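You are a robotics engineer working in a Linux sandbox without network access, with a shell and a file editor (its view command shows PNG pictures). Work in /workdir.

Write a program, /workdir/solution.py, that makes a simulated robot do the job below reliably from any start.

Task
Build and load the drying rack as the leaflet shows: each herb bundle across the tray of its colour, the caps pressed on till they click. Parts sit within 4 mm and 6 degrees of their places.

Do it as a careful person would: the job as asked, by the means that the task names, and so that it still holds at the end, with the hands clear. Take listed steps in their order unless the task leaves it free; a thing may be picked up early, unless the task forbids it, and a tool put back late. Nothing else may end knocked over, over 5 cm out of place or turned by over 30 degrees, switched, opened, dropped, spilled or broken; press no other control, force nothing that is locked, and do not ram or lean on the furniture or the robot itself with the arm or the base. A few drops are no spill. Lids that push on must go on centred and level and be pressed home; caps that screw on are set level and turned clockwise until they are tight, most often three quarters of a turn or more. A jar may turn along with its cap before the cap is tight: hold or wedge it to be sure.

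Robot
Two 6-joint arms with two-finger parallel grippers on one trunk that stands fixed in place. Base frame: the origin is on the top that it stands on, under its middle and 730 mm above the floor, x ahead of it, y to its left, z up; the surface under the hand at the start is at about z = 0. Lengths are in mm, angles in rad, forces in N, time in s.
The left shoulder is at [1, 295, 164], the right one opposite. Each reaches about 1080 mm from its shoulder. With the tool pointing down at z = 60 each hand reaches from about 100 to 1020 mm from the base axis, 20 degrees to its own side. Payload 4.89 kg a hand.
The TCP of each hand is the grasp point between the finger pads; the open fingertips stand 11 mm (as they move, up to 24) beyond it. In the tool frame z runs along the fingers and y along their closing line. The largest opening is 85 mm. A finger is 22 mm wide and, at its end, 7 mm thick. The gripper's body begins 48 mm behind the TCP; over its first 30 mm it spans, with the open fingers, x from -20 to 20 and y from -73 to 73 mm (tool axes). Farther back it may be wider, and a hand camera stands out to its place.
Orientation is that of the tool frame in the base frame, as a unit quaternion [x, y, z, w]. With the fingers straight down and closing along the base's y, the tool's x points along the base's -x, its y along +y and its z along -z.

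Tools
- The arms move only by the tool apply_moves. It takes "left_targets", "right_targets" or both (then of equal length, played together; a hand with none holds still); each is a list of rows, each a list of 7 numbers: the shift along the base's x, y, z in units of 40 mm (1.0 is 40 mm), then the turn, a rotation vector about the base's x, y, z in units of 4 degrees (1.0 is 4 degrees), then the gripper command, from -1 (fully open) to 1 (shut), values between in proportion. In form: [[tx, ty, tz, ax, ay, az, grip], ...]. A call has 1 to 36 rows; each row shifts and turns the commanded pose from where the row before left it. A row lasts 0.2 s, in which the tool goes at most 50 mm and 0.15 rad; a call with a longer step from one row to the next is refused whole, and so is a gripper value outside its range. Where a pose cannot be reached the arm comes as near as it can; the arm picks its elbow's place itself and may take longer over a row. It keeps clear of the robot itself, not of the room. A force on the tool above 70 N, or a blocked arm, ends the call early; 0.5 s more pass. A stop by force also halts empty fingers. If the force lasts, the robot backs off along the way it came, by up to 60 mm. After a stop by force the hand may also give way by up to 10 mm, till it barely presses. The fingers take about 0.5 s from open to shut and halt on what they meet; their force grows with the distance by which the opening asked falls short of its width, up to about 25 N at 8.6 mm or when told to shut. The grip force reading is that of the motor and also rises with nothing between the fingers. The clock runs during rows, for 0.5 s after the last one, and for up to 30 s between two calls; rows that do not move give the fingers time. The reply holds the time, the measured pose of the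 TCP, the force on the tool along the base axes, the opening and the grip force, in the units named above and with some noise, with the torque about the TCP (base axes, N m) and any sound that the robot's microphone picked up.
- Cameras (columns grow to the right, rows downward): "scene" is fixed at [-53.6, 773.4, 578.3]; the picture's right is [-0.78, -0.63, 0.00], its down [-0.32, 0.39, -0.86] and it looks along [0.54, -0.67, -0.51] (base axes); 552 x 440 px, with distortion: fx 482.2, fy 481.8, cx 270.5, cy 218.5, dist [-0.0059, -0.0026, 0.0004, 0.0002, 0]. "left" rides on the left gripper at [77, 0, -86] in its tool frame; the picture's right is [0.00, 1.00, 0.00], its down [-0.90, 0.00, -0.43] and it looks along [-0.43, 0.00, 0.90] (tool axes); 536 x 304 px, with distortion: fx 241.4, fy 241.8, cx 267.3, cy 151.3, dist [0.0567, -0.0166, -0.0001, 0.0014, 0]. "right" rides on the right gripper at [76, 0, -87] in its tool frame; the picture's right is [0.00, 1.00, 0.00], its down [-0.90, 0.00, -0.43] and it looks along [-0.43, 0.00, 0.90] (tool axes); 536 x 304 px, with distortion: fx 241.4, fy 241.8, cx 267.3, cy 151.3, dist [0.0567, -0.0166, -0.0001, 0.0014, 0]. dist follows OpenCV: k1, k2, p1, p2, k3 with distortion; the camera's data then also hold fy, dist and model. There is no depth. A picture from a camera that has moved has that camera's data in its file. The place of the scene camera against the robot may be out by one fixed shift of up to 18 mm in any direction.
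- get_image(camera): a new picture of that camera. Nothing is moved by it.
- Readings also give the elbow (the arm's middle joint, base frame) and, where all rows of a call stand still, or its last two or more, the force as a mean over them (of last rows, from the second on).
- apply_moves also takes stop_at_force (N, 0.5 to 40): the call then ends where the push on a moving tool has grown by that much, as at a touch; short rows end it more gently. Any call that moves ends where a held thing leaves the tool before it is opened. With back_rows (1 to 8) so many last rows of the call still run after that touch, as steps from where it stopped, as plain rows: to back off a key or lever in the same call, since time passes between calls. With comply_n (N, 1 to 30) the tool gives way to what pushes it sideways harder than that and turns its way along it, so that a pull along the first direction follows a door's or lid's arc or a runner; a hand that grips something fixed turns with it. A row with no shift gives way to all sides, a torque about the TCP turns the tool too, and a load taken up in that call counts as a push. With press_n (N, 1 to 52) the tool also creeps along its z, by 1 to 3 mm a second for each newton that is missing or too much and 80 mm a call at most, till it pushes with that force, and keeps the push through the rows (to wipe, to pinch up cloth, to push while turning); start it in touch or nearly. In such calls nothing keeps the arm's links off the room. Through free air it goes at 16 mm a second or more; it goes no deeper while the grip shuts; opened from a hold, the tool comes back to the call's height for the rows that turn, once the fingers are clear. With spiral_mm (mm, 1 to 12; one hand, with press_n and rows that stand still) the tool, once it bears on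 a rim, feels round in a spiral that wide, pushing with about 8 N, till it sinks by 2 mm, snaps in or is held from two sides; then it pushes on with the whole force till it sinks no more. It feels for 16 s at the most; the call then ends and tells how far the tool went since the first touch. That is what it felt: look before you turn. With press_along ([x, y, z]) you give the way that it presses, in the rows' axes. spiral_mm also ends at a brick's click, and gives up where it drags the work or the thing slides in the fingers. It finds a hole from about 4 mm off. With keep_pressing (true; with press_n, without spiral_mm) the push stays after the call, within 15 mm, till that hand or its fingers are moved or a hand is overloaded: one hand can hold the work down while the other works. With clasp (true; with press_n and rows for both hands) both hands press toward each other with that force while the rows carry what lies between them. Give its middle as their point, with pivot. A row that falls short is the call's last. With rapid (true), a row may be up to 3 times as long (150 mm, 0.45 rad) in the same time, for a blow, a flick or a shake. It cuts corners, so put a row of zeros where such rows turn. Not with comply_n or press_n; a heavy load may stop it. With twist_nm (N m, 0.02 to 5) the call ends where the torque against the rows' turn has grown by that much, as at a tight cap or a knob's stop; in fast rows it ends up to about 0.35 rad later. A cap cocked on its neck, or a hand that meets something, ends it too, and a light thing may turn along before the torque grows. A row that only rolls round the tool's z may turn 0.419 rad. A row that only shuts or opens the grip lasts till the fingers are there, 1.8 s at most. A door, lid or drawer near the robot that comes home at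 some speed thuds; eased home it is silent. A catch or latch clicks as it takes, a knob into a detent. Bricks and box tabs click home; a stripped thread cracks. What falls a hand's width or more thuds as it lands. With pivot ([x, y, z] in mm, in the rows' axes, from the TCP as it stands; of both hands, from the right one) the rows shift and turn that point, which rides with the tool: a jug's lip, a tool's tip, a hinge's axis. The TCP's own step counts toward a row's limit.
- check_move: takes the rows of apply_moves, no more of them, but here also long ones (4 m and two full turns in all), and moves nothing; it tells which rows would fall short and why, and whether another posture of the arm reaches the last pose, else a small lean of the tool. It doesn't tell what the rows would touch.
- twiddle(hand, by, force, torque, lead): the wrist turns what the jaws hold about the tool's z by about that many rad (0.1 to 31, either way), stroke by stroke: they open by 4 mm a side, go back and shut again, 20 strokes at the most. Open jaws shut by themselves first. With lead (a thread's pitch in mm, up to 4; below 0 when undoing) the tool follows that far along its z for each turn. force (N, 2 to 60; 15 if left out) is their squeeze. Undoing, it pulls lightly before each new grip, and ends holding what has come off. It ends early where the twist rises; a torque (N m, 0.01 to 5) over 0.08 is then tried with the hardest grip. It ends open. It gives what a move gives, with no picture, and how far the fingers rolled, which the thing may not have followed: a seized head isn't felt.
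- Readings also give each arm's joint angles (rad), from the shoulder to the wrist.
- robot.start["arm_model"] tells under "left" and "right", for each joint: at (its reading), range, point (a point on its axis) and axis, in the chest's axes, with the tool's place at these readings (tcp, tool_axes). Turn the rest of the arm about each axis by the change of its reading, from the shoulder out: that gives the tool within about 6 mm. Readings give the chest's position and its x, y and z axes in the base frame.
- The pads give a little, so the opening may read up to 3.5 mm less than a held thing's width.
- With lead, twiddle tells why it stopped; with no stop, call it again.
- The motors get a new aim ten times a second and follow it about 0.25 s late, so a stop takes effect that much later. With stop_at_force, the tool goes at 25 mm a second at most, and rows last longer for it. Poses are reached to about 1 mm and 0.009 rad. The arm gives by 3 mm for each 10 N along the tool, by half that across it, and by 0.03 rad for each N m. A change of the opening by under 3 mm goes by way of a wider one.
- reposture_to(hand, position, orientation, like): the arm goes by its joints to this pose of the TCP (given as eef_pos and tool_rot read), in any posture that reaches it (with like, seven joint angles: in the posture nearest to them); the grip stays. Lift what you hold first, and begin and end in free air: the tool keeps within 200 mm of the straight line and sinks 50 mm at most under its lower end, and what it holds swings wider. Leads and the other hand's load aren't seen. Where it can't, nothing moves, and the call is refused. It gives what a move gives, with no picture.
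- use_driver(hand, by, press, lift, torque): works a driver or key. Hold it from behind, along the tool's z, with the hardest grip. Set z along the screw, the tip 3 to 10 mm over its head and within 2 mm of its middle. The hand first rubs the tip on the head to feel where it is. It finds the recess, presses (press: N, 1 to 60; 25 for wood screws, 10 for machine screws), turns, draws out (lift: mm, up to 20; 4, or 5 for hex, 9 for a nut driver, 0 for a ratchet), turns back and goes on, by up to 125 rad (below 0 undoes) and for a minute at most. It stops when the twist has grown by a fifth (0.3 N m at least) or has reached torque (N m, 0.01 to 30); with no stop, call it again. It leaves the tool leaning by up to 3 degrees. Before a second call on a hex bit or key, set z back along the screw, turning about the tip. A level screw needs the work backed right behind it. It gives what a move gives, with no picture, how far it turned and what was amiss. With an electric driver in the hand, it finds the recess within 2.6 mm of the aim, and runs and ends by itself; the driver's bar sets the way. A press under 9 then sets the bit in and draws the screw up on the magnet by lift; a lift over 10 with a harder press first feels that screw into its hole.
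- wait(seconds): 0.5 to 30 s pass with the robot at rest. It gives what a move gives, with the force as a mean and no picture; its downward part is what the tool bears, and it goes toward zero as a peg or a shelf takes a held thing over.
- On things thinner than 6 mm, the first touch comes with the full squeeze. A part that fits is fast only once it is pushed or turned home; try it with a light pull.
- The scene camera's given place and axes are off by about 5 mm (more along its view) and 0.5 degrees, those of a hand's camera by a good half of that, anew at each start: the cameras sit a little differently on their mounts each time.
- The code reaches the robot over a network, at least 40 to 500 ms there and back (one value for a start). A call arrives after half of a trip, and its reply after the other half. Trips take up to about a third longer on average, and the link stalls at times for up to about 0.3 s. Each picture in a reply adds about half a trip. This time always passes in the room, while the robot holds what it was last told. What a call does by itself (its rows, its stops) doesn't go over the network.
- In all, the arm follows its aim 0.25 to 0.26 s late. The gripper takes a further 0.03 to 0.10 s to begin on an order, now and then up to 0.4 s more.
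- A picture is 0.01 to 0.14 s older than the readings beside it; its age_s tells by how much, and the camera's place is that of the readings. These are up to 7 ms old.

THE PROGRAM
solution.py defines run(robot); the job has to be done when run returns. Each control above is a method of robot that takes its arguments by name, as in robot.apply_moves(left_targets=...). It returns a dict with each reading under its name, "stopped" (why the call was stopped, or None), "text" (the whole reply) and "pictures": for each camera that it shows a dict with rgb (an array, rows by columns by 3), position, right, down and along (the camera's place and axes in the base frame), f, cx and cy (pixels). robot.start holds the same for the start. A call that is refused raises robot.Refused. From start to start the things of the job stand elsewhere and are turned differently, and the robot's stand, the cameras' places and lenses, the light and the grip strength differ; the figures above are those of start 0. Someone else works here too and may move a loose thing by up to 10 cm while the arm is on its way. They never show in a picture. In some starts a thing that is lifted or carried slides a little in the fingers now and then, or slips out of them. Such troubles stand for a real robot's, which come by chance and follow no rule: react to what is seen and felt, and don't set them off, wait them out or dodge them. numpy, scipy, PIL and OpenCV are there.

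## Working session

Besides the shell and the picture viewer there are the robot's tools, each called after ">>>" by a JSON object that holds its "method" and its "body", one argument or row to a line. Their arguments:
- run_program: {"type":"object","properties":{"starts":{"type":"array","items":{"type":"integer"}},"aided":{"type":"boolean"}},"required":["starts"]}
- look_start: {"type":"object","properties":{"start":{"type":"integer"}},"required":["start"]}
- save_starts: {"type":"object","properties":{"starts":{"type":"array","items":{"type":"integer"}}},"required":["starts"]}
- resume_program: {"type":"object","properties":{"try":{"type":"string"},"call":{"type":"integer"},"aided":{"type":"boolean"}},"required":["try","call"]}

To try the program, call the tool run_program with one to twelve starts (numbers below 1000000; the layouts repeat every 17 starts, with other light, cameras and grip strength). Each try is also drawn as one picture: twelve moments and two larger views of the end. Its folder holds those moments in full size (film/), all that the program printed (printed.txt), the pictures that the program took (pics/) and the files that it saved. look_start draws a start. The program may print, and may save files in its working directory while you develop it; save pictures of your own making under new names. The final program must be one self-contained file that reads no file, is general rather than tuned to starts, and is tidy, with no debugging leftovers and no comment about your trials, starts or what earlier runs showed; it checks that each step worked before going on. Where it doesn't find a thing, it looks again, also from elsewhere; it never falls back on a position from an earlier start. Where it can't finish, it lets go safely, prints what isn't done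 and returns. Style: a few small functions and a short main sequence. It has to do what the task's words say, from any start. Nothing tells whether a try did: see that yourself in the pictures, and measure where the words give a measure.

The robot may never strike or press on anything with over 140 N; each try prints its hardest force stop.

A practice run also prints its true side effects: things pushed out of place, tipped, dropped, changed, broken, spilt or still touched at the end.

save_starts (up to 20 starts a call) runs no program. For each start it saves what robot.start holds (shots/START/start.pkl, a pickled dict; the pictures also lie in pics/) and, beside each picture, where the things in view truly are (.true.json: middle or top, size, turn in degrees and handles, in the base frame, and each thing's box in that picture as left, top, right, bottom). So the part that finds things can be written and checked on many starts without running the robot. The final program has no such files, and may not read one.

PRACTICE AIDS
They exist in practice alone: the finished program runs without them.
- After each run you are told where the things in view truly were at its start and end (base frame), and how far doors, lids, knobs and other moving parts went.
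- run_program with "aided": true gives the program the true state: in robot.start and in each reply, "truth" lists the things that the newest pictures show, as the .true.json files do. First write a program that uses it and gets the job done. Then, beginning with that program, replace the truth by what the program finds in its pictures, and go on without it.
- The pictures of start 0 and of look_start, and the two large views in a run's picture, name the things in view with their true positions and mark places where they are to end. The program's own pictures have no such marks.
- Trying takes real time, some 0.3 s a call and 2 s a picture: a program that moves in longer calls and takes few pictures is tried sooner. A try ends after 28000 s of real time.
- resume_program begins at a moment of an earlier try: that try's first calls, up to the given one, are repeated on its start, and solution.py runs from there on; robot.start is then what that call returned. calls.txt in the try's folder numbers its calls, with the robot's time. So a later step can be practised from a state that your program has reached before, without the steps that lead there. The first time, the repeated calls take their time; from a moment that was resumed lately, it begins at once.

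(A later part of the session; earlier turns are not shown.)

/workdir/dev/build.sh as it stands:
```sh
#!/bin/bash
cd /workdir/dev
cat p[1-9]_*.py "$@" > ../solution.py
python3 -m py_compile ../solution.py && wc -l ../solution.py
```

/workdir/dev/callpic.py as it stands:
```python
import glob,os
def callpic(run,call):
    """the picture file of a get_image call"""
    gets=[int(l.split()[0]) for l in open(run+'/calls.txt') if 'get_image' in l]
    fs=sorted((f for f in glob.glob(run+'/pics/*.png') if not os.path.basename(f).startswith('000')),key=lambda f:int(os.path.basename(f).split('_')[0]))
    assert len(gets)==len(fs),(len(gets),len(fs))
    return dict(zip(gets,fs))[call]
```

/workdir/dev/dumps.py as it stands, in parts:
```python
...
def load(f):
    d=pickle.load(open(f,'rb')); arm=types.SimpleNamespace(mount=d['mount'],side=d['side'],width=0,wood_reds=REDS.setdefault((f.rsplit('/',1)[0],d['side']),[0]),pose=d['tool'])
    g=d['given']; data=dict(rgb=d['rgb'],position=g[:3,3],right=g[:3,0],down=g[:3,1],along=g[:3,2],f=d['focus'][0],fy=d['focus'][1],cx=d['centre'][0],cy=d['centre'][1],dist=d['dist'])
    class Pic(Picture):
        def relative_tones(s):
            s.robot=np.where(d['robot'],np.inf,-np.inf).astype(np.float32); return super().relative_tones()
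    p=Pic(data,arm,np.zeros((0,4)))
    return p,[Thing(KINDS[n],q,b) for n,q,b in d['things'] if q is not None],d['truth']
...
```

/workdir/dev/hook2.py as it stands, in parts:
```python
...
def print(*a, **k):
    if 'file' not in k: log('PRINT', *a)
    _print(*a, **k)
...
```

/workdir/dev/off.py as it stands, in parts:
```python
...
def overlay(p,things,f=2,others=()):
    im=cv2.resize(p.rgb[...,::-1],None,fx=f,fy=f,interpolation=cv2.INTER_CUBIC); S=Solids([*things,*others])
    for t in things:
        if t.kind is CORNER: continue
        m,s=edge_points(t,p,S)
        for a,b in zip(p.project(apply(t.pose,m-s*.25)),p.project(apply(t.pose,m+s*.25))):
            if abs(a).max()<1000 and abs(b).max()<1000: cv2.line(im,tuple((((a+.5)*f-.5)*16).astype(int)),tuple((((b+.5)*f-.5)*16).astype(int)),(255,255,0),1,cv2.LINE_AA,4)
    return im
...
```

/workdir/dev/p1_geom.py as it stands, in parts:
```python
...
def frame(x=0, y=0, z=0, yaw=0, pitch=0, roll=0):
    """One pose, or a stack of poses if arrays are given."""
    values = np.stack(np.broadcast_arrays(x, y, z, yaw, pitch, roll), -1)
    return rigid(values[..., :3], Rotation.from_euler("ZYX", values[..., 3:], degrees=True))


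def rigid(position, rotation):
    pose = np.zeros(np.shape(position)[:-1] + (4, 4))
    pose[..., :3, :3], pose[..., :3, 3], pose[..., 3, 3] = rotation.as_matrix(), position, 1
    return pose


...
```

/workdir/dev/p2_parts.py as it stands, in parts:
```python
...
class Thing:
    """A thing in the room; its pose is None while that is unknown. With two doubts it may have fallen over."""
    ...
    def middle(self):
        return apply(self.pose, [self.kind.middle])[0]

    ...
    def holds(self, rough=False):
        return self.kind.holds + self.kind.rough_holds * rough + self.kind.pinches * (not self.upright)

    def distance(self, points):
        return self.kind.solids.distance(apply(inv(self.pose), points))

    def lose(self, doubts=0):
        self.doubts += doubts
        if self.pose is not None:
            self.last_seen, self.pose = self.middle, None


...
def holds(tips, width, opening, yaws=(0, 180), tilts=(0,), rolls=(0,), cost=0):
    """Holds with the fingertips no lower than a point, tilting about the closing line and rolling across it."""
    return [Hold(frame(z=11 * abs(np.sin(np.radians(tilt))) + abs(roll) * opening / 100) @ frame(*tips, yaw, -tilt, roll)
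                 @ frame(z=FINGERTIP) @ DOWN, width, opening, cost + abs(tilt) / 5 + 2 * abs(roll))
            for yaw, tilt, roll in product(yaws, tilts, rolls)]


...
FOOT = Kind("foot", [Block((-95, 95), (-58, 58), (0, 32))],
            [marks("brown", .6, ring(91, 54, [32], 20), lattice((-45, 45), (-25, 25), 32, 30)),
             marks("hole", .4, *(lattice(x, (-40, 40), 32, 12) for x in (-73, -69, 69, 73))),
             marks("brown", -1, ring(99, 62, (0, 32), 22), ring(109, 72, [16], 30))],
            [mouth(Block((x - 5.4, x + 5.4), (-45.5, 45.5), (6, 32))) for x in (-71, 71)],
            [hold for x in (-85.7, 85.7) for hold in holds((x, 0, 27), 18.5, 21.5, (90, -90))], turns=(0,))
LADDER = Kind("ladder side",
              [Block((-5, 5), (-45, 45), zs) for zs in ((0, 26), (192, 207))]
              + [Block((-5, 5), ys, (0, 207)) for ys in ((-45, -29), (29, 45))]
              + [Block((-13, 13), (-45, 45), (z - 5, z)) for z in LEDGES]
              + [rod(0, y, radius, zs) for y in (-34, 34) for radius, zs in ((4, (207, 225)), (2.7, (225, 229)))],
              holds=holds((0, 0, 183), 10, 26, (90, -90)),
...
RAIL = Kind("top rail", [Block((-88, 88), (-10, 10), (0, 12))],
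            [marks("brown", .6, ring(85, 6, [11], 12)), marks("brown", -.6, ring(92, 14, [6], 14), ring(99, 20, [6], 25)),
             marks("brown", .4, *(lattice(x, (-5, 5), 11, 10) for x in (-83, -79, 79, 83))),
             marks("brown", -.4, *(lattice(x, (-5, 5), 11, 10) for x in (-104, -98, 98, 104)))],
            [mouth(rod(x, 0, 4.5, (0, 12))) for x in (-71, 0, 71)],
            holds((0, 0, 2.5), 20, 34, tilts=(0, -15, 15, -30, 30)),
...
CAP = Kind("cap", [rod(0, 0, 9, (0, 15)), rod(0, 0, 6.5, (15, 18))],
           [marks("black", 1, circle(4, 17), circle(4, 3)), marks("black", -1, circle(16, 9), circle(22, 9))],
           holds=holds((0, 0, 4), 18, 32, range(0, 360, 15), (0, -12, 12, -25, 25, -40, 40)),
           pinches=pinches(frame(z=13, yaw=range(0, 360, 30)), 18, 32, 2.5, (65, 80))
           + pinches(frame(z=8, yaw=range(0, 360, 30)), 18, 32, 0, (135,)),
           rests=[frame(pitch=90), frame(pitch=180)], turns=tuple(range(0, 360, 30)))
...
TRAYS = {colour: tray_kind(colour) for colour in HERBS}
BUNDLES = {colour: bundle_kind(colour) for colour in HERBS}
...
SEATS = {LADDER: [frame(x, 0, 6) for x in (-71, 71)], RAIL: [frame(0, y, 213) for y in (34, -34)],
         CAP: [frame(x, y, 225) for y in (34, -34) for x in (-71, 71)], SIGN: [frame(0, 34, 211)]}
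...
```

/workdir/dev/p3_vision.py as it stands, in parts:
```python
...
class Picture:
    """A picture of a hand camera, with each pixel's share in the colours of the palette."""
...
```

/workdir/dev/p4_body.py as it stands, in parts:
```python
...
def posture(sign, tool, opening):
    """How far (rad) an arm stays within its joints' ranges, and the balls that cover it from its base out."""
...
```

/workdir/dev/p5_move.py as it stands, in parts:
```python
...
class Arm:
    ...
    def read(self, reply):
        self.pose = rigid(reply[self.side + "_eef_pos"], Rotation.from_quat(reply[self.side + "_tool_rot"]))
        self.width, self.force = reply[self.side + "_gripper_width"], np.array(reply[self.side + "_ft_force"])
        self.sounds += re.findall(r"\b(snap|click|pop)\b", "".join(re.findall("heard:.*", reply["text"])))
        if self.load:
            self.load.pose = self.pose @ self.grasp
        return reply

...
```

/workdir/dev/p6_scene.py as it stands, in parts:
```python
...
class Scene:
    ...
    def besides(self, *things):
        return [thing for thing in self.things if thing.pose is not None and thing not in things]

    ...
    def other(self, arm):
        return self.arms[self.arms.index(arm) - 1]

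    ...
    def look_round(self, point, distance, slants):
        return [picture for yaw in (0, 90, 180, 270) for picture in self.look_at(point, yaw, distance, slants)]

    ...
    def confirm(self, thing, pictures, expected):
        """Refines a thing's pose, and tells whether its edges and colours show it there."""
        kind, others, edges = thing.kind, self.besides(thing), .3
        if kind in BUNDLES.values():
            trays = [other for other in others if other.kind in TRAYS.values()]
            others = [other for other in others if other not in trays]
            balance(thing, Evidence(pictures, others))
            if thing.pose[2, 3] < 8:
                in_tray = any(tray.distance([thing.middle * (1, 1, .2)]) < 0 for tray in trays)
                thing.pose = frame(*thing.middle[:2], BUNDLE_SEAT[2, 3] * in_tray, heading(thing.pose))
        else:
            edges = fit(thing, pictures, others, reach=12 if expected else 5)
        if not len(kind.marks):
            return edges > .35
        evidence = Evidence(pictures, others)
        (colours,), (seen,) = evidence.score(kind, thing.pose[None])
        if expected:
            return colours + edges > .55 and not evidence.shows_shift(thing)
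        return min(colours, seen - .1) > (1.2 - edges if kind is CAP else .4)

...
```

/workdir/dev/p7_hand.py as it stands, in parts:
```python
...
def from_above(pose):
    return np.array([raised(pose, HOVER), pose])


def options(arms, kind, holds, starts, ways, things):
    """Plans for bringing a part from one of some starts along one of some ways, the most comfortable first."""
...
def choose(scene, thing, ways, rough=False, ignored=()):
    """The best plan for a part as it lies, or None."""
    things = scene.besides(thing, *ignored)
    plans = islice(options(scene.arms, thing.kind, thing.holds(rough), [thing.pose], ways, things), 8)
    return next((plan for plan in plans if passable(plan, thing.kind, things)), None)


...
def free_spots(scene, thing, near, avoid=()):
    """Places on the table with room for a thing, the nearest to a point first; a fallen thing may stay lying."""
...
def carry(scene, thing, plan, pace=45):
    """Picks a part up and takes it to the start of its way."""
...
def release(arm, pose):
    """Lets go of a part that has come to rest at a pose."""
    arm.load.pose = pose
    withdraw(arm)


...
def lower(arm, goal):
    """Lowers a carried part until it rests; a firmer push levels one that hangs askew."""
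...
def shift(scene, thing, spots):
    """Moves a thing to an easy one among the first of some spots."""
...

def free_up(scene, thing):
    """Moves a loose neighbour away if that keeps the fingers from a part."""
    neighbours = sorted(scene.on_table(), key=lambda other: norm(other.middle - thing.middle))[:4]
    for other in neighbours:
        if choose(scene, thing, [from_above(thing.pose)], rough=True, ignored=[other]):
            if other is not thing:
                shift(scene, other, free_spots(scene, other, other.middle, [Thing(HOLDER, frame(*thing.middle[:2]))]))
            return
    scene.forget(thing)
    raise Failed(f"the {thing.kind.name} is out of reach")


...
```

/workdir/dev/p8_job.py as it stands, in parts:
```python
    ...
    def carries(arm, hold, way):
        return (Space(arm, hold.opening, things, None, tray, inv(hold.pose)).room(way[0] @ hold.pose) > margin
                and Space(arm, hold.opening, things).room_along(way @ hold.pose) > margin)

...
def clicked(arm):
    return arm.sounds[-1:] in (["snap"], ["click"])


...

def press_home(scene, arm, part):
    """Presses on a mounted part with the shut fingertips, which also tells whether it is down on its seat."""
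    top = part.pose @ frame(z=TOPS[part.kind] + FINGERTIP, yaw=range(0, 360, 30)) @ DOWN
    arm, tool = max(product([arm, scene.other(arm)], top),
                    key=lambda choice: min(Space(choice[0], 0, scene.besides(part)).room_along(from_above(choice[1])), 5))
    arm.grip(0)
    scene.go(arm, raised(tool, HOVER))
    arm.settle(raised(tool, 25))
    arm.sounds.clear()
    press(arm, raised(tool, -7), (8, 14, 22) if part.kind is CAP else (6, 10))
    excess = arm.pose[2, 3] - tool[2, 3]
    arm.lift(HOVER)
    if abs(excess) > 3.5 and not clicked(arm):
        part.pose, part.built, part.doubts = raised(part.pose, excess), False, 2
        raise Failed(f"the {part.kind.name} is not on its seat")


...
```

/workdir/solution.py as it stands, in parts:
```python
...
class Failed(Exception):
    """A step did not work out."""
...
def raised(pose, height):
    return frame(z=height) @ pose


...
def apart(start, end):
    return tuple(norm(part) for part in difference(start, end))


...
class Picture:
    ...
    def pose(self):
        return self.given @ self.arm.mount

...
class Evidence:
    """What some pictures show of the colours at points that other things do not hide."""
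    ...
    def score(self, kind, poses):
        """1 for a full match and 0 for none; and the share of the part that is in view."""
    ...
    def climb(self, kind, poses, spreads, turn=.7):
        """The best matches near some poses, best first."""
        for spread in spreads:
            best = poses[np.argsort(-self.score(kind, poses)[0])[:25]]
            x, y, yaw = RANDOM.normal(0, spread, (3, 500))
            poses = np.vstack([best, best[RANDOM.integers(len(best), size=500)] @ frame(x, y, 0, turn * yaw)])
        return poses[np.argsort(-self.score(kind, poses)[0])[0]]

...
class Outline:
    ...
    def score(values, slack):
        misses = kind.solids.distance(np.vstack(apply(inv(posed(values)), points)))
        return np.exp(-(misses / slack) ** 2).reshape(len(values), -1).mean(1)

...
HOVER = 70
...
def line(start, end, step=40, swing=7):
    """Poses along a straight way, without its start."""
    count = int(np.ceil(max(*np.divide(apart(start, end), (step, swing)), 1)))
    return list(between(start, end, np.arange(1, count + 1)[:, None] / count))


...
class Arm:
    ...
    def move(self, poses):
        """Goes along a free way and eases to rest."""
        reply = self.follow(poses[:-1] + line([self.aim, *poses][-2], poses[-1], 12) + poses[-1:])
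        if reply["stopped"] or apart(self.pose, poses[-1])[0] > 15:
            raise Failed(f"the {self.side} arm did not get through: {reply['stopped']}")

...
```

View /tmp/m1.png

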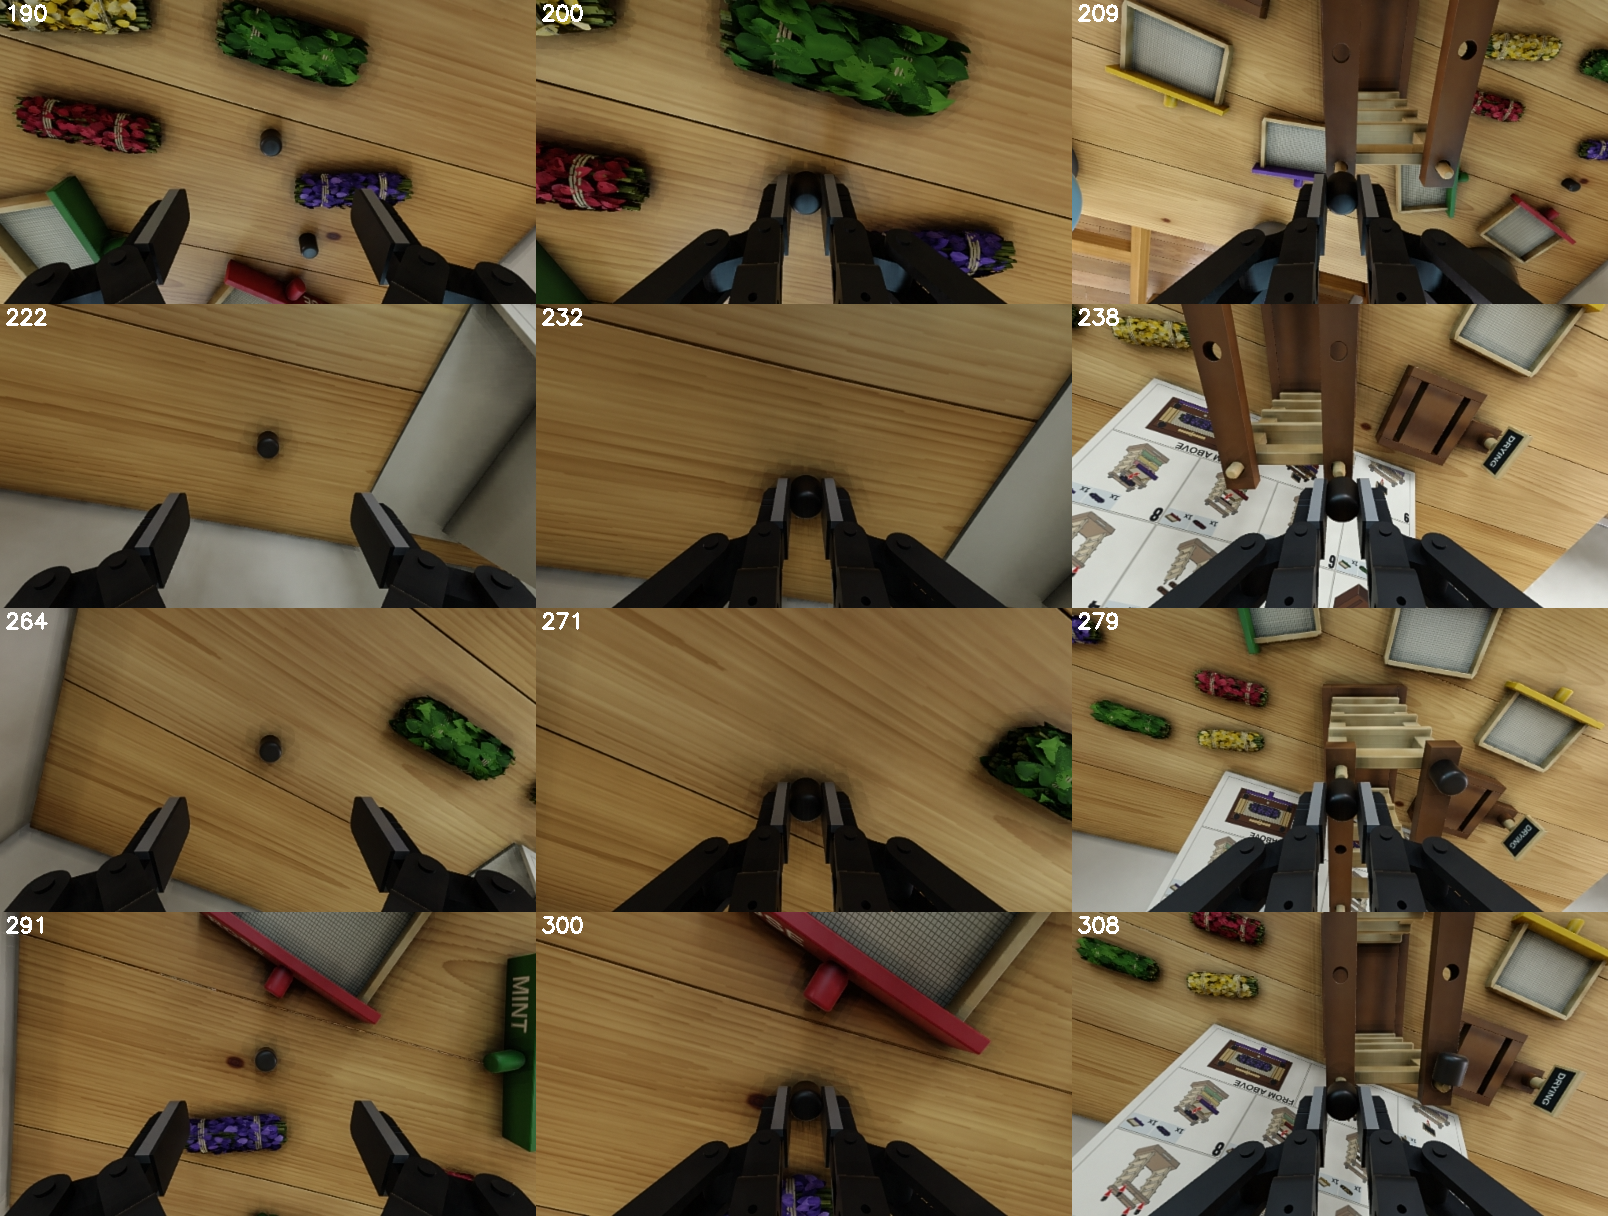

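View /tmp/m2.png

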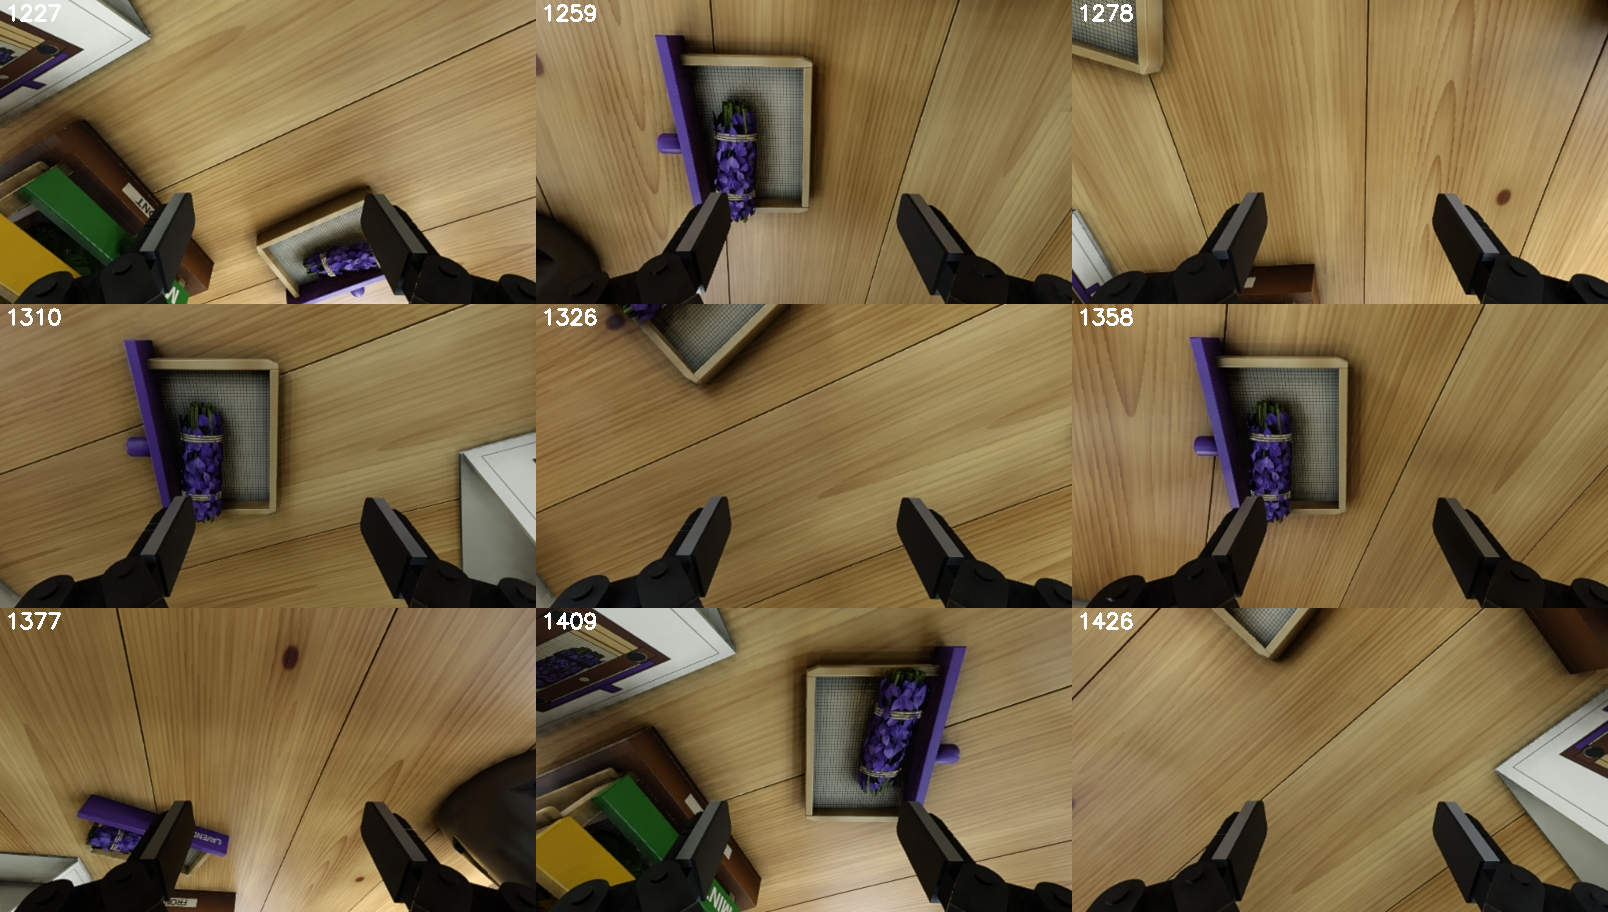

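```bash
cd /workdir/runs; sed -n 232,264p 033_start203/calls.txt | tr '\n' ';'; echo; cd /workdir/dev; export OMP_NUM_THREADS=1 OPENBLAS_NUM_THREADS=1; cat > t_203.py <<'E'
exec(open('/workdir/dev/dumps.py').read())
import json,os
from callpic import callpic
run='/workdir/runs/033_start203'
d=next(d for d in (pickle.load(open(f,'rb')) for f in glob.glob('/workdir/runs/030_start143/d*load.pkl')) if d['side']=='right')
ims=[]
for call in (238,):
    f=callpic(run,call); data=json.load(open(f[:-3]+'json')); data['rgb']=cv2.imread(f)[...,::-1]
    given=rigid(data["position"], Rotation.from_matrix(np.c_[data["right"], data["down"], data["along"]]))
    tool=given@inv(inv(d['tool'])@d['given']); print(f,tool.round(2))
    arm=types.SimpleNamespace(mount=np.eye(4),side='right',width=17.7,wood_reds=[0],pose=tool)
    p=Picture(data,arm,posture(-1,tool,17.7)[1])
    foot=frame(399,-31,0,20)
    print('tool in foot',(inv(foot)@tool)[:3,3])
    th=[Thing(FOOT,foot)]+[Thing(k,foot@s) for k in (LADDER,RAIL) for s in SEATS[k]]+[Thing(CAP,tool@inv(CAP.holds[0].pose))]
    ims.append(overlay(p,th,3))
cv2.imwrite('/tmp/a.png',ims[0])
E
timeout 100 python3 t_203.py; cd ../runs; grep -h "pressed cap" 0[23]*/log.txt | cut -d' ' -f3- | sort | uniq -c; grep -h -A8 "grasp cap" 030*/log.txt | grep "load" | awk '{print $4}' | sort -n | head -5 | tr '\n' ' '
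```

```text
232 467.9 s get_image;233 470.4 s apply_moves;234 470.7 s check_move;235 475.2 s apply_moves;236 476.8 s apply_moves;237 478.0 s apply_moves;238 478.2 s get_image;239 479.7 s apply_moves;240 480.9 s apply_moves;241 482.1 s apply_moves;242 483.3 s apply_moves;243 485.4 s apply_moves;244 486.6 s apply_moves;245 487.8 s apply_moves;246 489.1 s apply_moves;247 490.4 s apply_moves;248 491.8 s apply_moves;249 492.9 s apply_moves;250 494.9 s apply_moves;251 496.1 s apply_moves;252 496.4 s check_move;253 498.0 s apply_moves;254 499.6 s apply_moves;255 500.7 s apply_moves;256 501.9 s apply_moves;257 504.6 s apply_moves;258 505.8 s apply_moves;259 507.0 s apply_moves;260 509.0 s apply_moves;261 511.7 s apply_moves;262 512.0 s check_move;263 518.3 s apply_moves;264 518.6 s get_image;
/workdir/runs/033_start203/pics/276_right.png [[ -0.9  -0.3   0.  456.1]
 [ -0.3   0.9   0.   25.2]
 [ -0.    0.   -1.  276.8]
 [  0.    0.    0.    1. ]]
tool in foot [ 72.8  33.3 276.8]
      1   pressed cap ['snap']
      1   pressed cap []
0.4 0.45 0.45 0.46 0.47 
```

View /tmp/a.png

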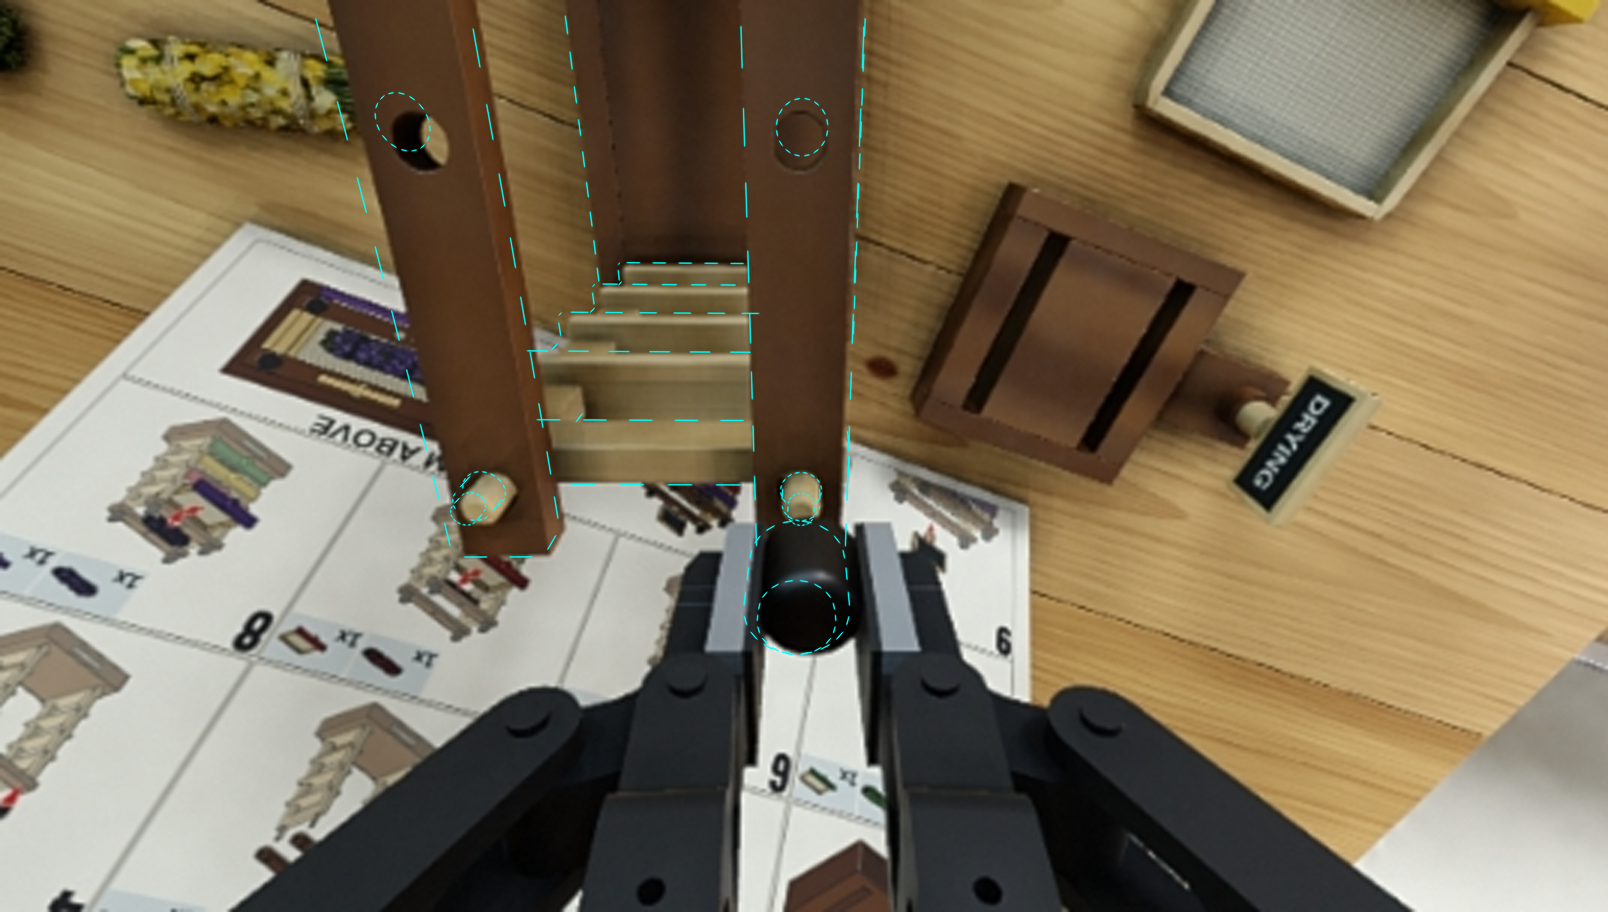

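```bash
cd /workdir/dev; export OMP_NUM_THREADS=1 OPENBLAS_NUM_THREADS=1; python3 - <<'E'
def sub(f,a,b):
    s=open(f).read(); assert s.count(a)==1,(f,a); open(f,'w').write(s.replace(a,b))
sub('p8_job.py','''def press_home(scene, arm, part):''','''def seen_beside_dowel(scene, cap):
    """Whether pictures from all round fail to show a cap on its dowel; beside it, it stands just as high."""
    evidence = Evidence(scene.look_round(cap.middle, 170, (40, 25, 10)), scene.besides(cap))
    found = evidence.climb(CAP, cap.pose[None], (8, 4, 2, 1))
    return apart(found, cap.pose)[0] > 6 or evidence.score(CAP, found[None])[0] < .2


def press_home(scene, arm, part):''')
sub('p8_job.py','''    if abs(excess) > 3.5 and not clicked(arm):''','''    if not clicked(arm) and (abs(excess) > 3.5 or part.kind is CAP and seen_beside_dowel(scene, part)):''')
sub('p7_hand.py','''def free_up(scene, thing):
    """Moves a loose neighbour away if that keeps the fingers from a part."""
''','''def tip_back(scene, tray, bundle):
    """Raises a tray's front, so that a bundle that lies against the high wall there slides away from it."""
    def way(spot):
        return np.array([raised(spot, HOVER), *spot @ frame(0, 58, 12, roll=(0, -58, 0)) @ frame(y=-58), spot])

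    bundle.lose(doubts=2)
    spots = islice(free_spots(scene, tray, tray.middle), 300)
    while ways := [way(spot) for spot in islice(spots, 6)]:
        if plan := choose(scene, tray, ways, rough=True):
            carry(scene, tray, plan)
            for stop in plan.way[1:-1] @ plan.hold.pose:
                plan.arm.move(line(plan.arm.aim, stop, 10, 3))
            lower(plan.arm, plan.way[-1])
            release(plan.arm, plan.way[-1])
            bundle.last_seen = tray.middle
            break
    raise Failed(f"the {bundle.kind.name} was wedged in a tray")


def free_up(scene, thing):
    """Moves a loose neighbour away if that keeps the fingers from a part."""
''')
sub('p7_hand.py','''            if other is not thing:
                shift(''','''            if other.kind in TRAYS.values() and thing.kind in BUNDLES.values() and other.carries(thing):
                tip_back(scene, other, thing)
            elif other is not thing:
                shift(''')
sub('p2_parts.py','''    def lose(self, doubts=0):''','''    def carries(self, other):
        """Whether another thing's middle lies over this one's floor."""
        return self.distance([(*other.middle[:2], 2)])[0] < 0

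    def lose(self, doubts=0):''')
sub('p6_scene.py','''                in_tray = any(tray.distance([thing.middle * (1, 1, .2)]) < 0 for tray in trays)''','''                in_tray = any(tray.carries(thing) for tray in trays)''')
E
cat t_intray.py | head -20; ./build.sh; cat > /tmp/t1.py <<'E'
import sys,types; sys.path.insert(0,'/workdir')
from solution import *
arms=[types.SimpleNamespace(sign=s) for s in(-1,1)]
class A: 
    def __init__(s,sign): s.sign=sign
arms=[A(-1),A(1)]
tray=Thing(TRAYS['purple'],frame(400,-300,0,30))
for y in (-14,-10,-6,-2,20,26,30,33,36,37):
    b=Thing(BUNDLES['purple'],tray.pose@frame(0,y,4))
    p=next(options(arms,b.kind,b.holds(True),[b.pose],[from_above(b.pose)],[tray]),None)
    print(y,p and (p.hold.cost,p.hold.pose[:3,3].round(1)))
E
timeout 60 python3 /tmp/t1.py; ls ../runs/030_start143/state*
```

```text
exec(open('/workdir/dev/dumps.py').read())
import re
for run in sorted(glob.glob('/workdir/runs/018_*')):
    L=open(run+'/log.txt').read().split('\n')
    for a,b in zip(L,L[1:]):
        if 'find' in a and 'tray' in a and 'find' in b and 'bundle' in b and a[:5]==b[:5] and b.endswith('_find'):
            p,th,T=load(run+'/'+b.split()[-1]+'.pkl'); name=re.search(r'find (\w+ bundle)',b)[1]; t=[x for x in th if x.kind.name==name][0]
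            tr=min([x for x in th if 'tray' in x.kind.name],key=lambda x:norm(x.middle-t.middle))
            tp=true_pose(t.kind,T); t.pose=tr.pose@BUNDLE_SEAT; balance(t,Evidence([p],[x for x in th if x is not t and 'tray' not in x.kind.name]))
            o=inv(tr.pose@BUNDLE_SEAT)@t.pose; e=inv(tr.pose@BUNDLE_SEAT)@tp; print(name,o[:2,3],round(heading(o),1),'true',e[:2,3],round((heading(e)+90)%180-90,1))
1774 ../solution.py
-14 None
-10 None
-6 None
-2 None
20 (50.0, array([11.5, -4.9, 30.7]))
26 (47.0, array([ 5.9, -4.9, 30.3]))
30 (47.0, array([ 5.9, -4.9, 30.3]))
33 (47.0, array([ 5.9, -4.9, 30.3]))
36 (5.6, array([11. ,  0. , 28.9]))
37 (3.0, array([ 6.1,  0. , 28.5]))
../runs/030_start143/state_0_outer.txt
../runs/030_start143/state_103_clear_round_rack.txt
../runs/030_start143/state_103_mount_toprail.txt
../runs/030_start143/state_124_mount_toprail.txt
../runs/030_start143/state_148_clear_round_rack.txt
../runs/030_start143/state_148_mount_cap.txt
../runs/030_start143/state_172_mount_cap.txt
../runs/030_start143/state_199_mount_cap.txt
../runs/030_start143/state_224_mount_cap.txt
../runs/030_start143/state_244_load_tray_green.txt
../runs/030_start143/state_310_load_tray_yellow.txt
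../runs/030_start143/state_400_load_tray_red.txt
../runs/030_start143/state_500_load_tray_purple.txt
../runs/030_start143/state_593_mount_sign.txt
../runs/030_start143/state_59_clear_round_rack.txt
../runs/030_start143/state_59_mount_ladderside.txt
../runs/030_start143/state_59_place_foot.txt
../runs/030_start143/state_83_mount_ladderside.txt
```

```bash
cd /workdir/dev; ls; cat build.sh mkres.sh; wc -l p*.py ../solution.py
```

```text
K.txt
bak1
bak2
bak3
bak4
bak5
base0.py
build.sh
callpic.py
caps.pkl
caps.sh
cases.py
check_bias.py
check_end.py
det.sh
drawdet.py
dumps.py
ends.py
exp1.py
exp2.py
exp3.py
exp4.py
exp5.py
exp_arm.py
exp_overview.py
exp_sill.py
exp_wall.py
hook.py
hook2.py
hook3.py
lay.py
lights.sh
lights_report.py
meas.py
mkres.sh
off.py
offplan.py
p1_geom.py
p2_parts.py
p3_vision.py
p4_body.py
p5_move.py
p6_scene.py
p7_hand.py
p8_job.py
plan.sh
replan.py
t_203.py
t_arm.py
t_bal.py
t_bal2.py
t_bun.py
t_bun2.py
t_bun3.py
t_bun4.py
t_bun5.py
t_caps.py
t_cham.py
t_close.py
t_cloud.py
t_detect.py
t_fall.py
t_fall2.py
t_fit.py
t_fore.py
t_front.py
t_holder.py
t_holder2.py
t_intray.py
t_l7.py
t_lean.py
t_lights.py
t_nudge.py
t_pal.py
t_post.py
t_post2.py
t_post3.py
t_post4.py
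t_reach.py
t_shift.py
t_sill.py
t_tones.py
tones.sh
views.py
#!/bin/bash
cd /workdir/dev
cat p[1-9]_*.py "$@" > ../solution.py
python3 -m py_compile ../solution.py && wc -l ../solution.py
#!/bin/bash
# usage: mkres.sh statefile expfile
cd /workdir/dev; (echo "SAVED = $(cat $1)"; cat $2) > /tmp/res.py
cat >> /tmp/res.py <<'PY'
def _run(robot):
    scene = Scene(robot); load_state(scene, SAVED); experiment(scene)
PY
./build.sh hook.py hook2.py /tmp/res.py
   133 p1_geom.py
   233 p2_parts.py
   347 p3_vision.py
    49 p4_body.py
   163 p5_move.py
   285 p6_scene.py
   250 p7_hand.py
   314 p8_job.py
  1774 ../solution.py
  3548 total
```

```bash
cd /workdir/dev; diff bak5/solution.py ../solution.py
```

```text
210a211,214
>     def carries(self, other):
>         """Whether another thing's middle lies over this one's floor."""
>         return self.distance([(*other.middle[:2], 2)])[0] < 0
> 
1029c1033
<                 in_tray = any(tray.distance([thing.middle * (1, 1, .2)]) < 0 for tray in trays)
---
>                 in_tray = any(tray.carries(thing) for tray in trays)
1384a1389,1407
> def tip_back(scene, tray, bundle):
>     """Raises a tray's front, so that a bundle that lies against the high wall there slides away from it."""
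>     def way(spot):
>         return np.array([raised(spot, HOVER), *spot @ frame(0, 58, 12, roll=(0, -58, 0)) @ frame(y=-58), spot])
> 
>     bundle.lose(doubts=2)
>     spots = islice(free_spots(scene, tray, tray.middle), 300)
>     while ways := [way(spot) for spot in islice(spots, 6)]:
>         if plan := choose(scene, tray, ways, rough=True):
>             carry(scene, tray, plan)
>             for stop in plan.way[1:-1] @ plan.hold.pose:
>                 plan.arm.move(line(plan.arm.aim, stop, 10, 3))
>             lower(plan.arm, plan.way[-1])
>             release(plan.arm, plan.way[-1])
>             bundle.last_seen = tray.middle
>             break
>     raise Failed(f"the {bundle.kind.name} was wedged in a tray")
> 
> 
1390c1413,1415
<             if other is not thing:
---
>             if other.kind in TRAYS.values() and thing.kind in BUNDLES.values() and other.carries(thing):
>                 tip_back(scene, other, thing)
>             elif other is not thing:
1561a1587,1593
> def seen_beside_dowel(scene, cap):
>     """Whether pictures from all round fail to show a cap on its dowel; beside it, it stands just as high."""
>     evidence = Evidence(scene.look_round(cap.middle, 170, (40, 25, 10)), scene.besides(cap))
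>     found = evidence.climb(CAP, cap.pose[None], (8, 4, 2, 1))
>     return apart(found, cap.pose)[0] > 6 or evidence.score(CAP, found[None])[0] < .2
> 
> 
1574c1606
<     if abs(excess) > 3.5 and not clicked(arm):
---
>     if not clicked(arm) and (abs(excess) > 3.5 or part.kind is CAP and seen_beside_dowel(scene, part)):
```

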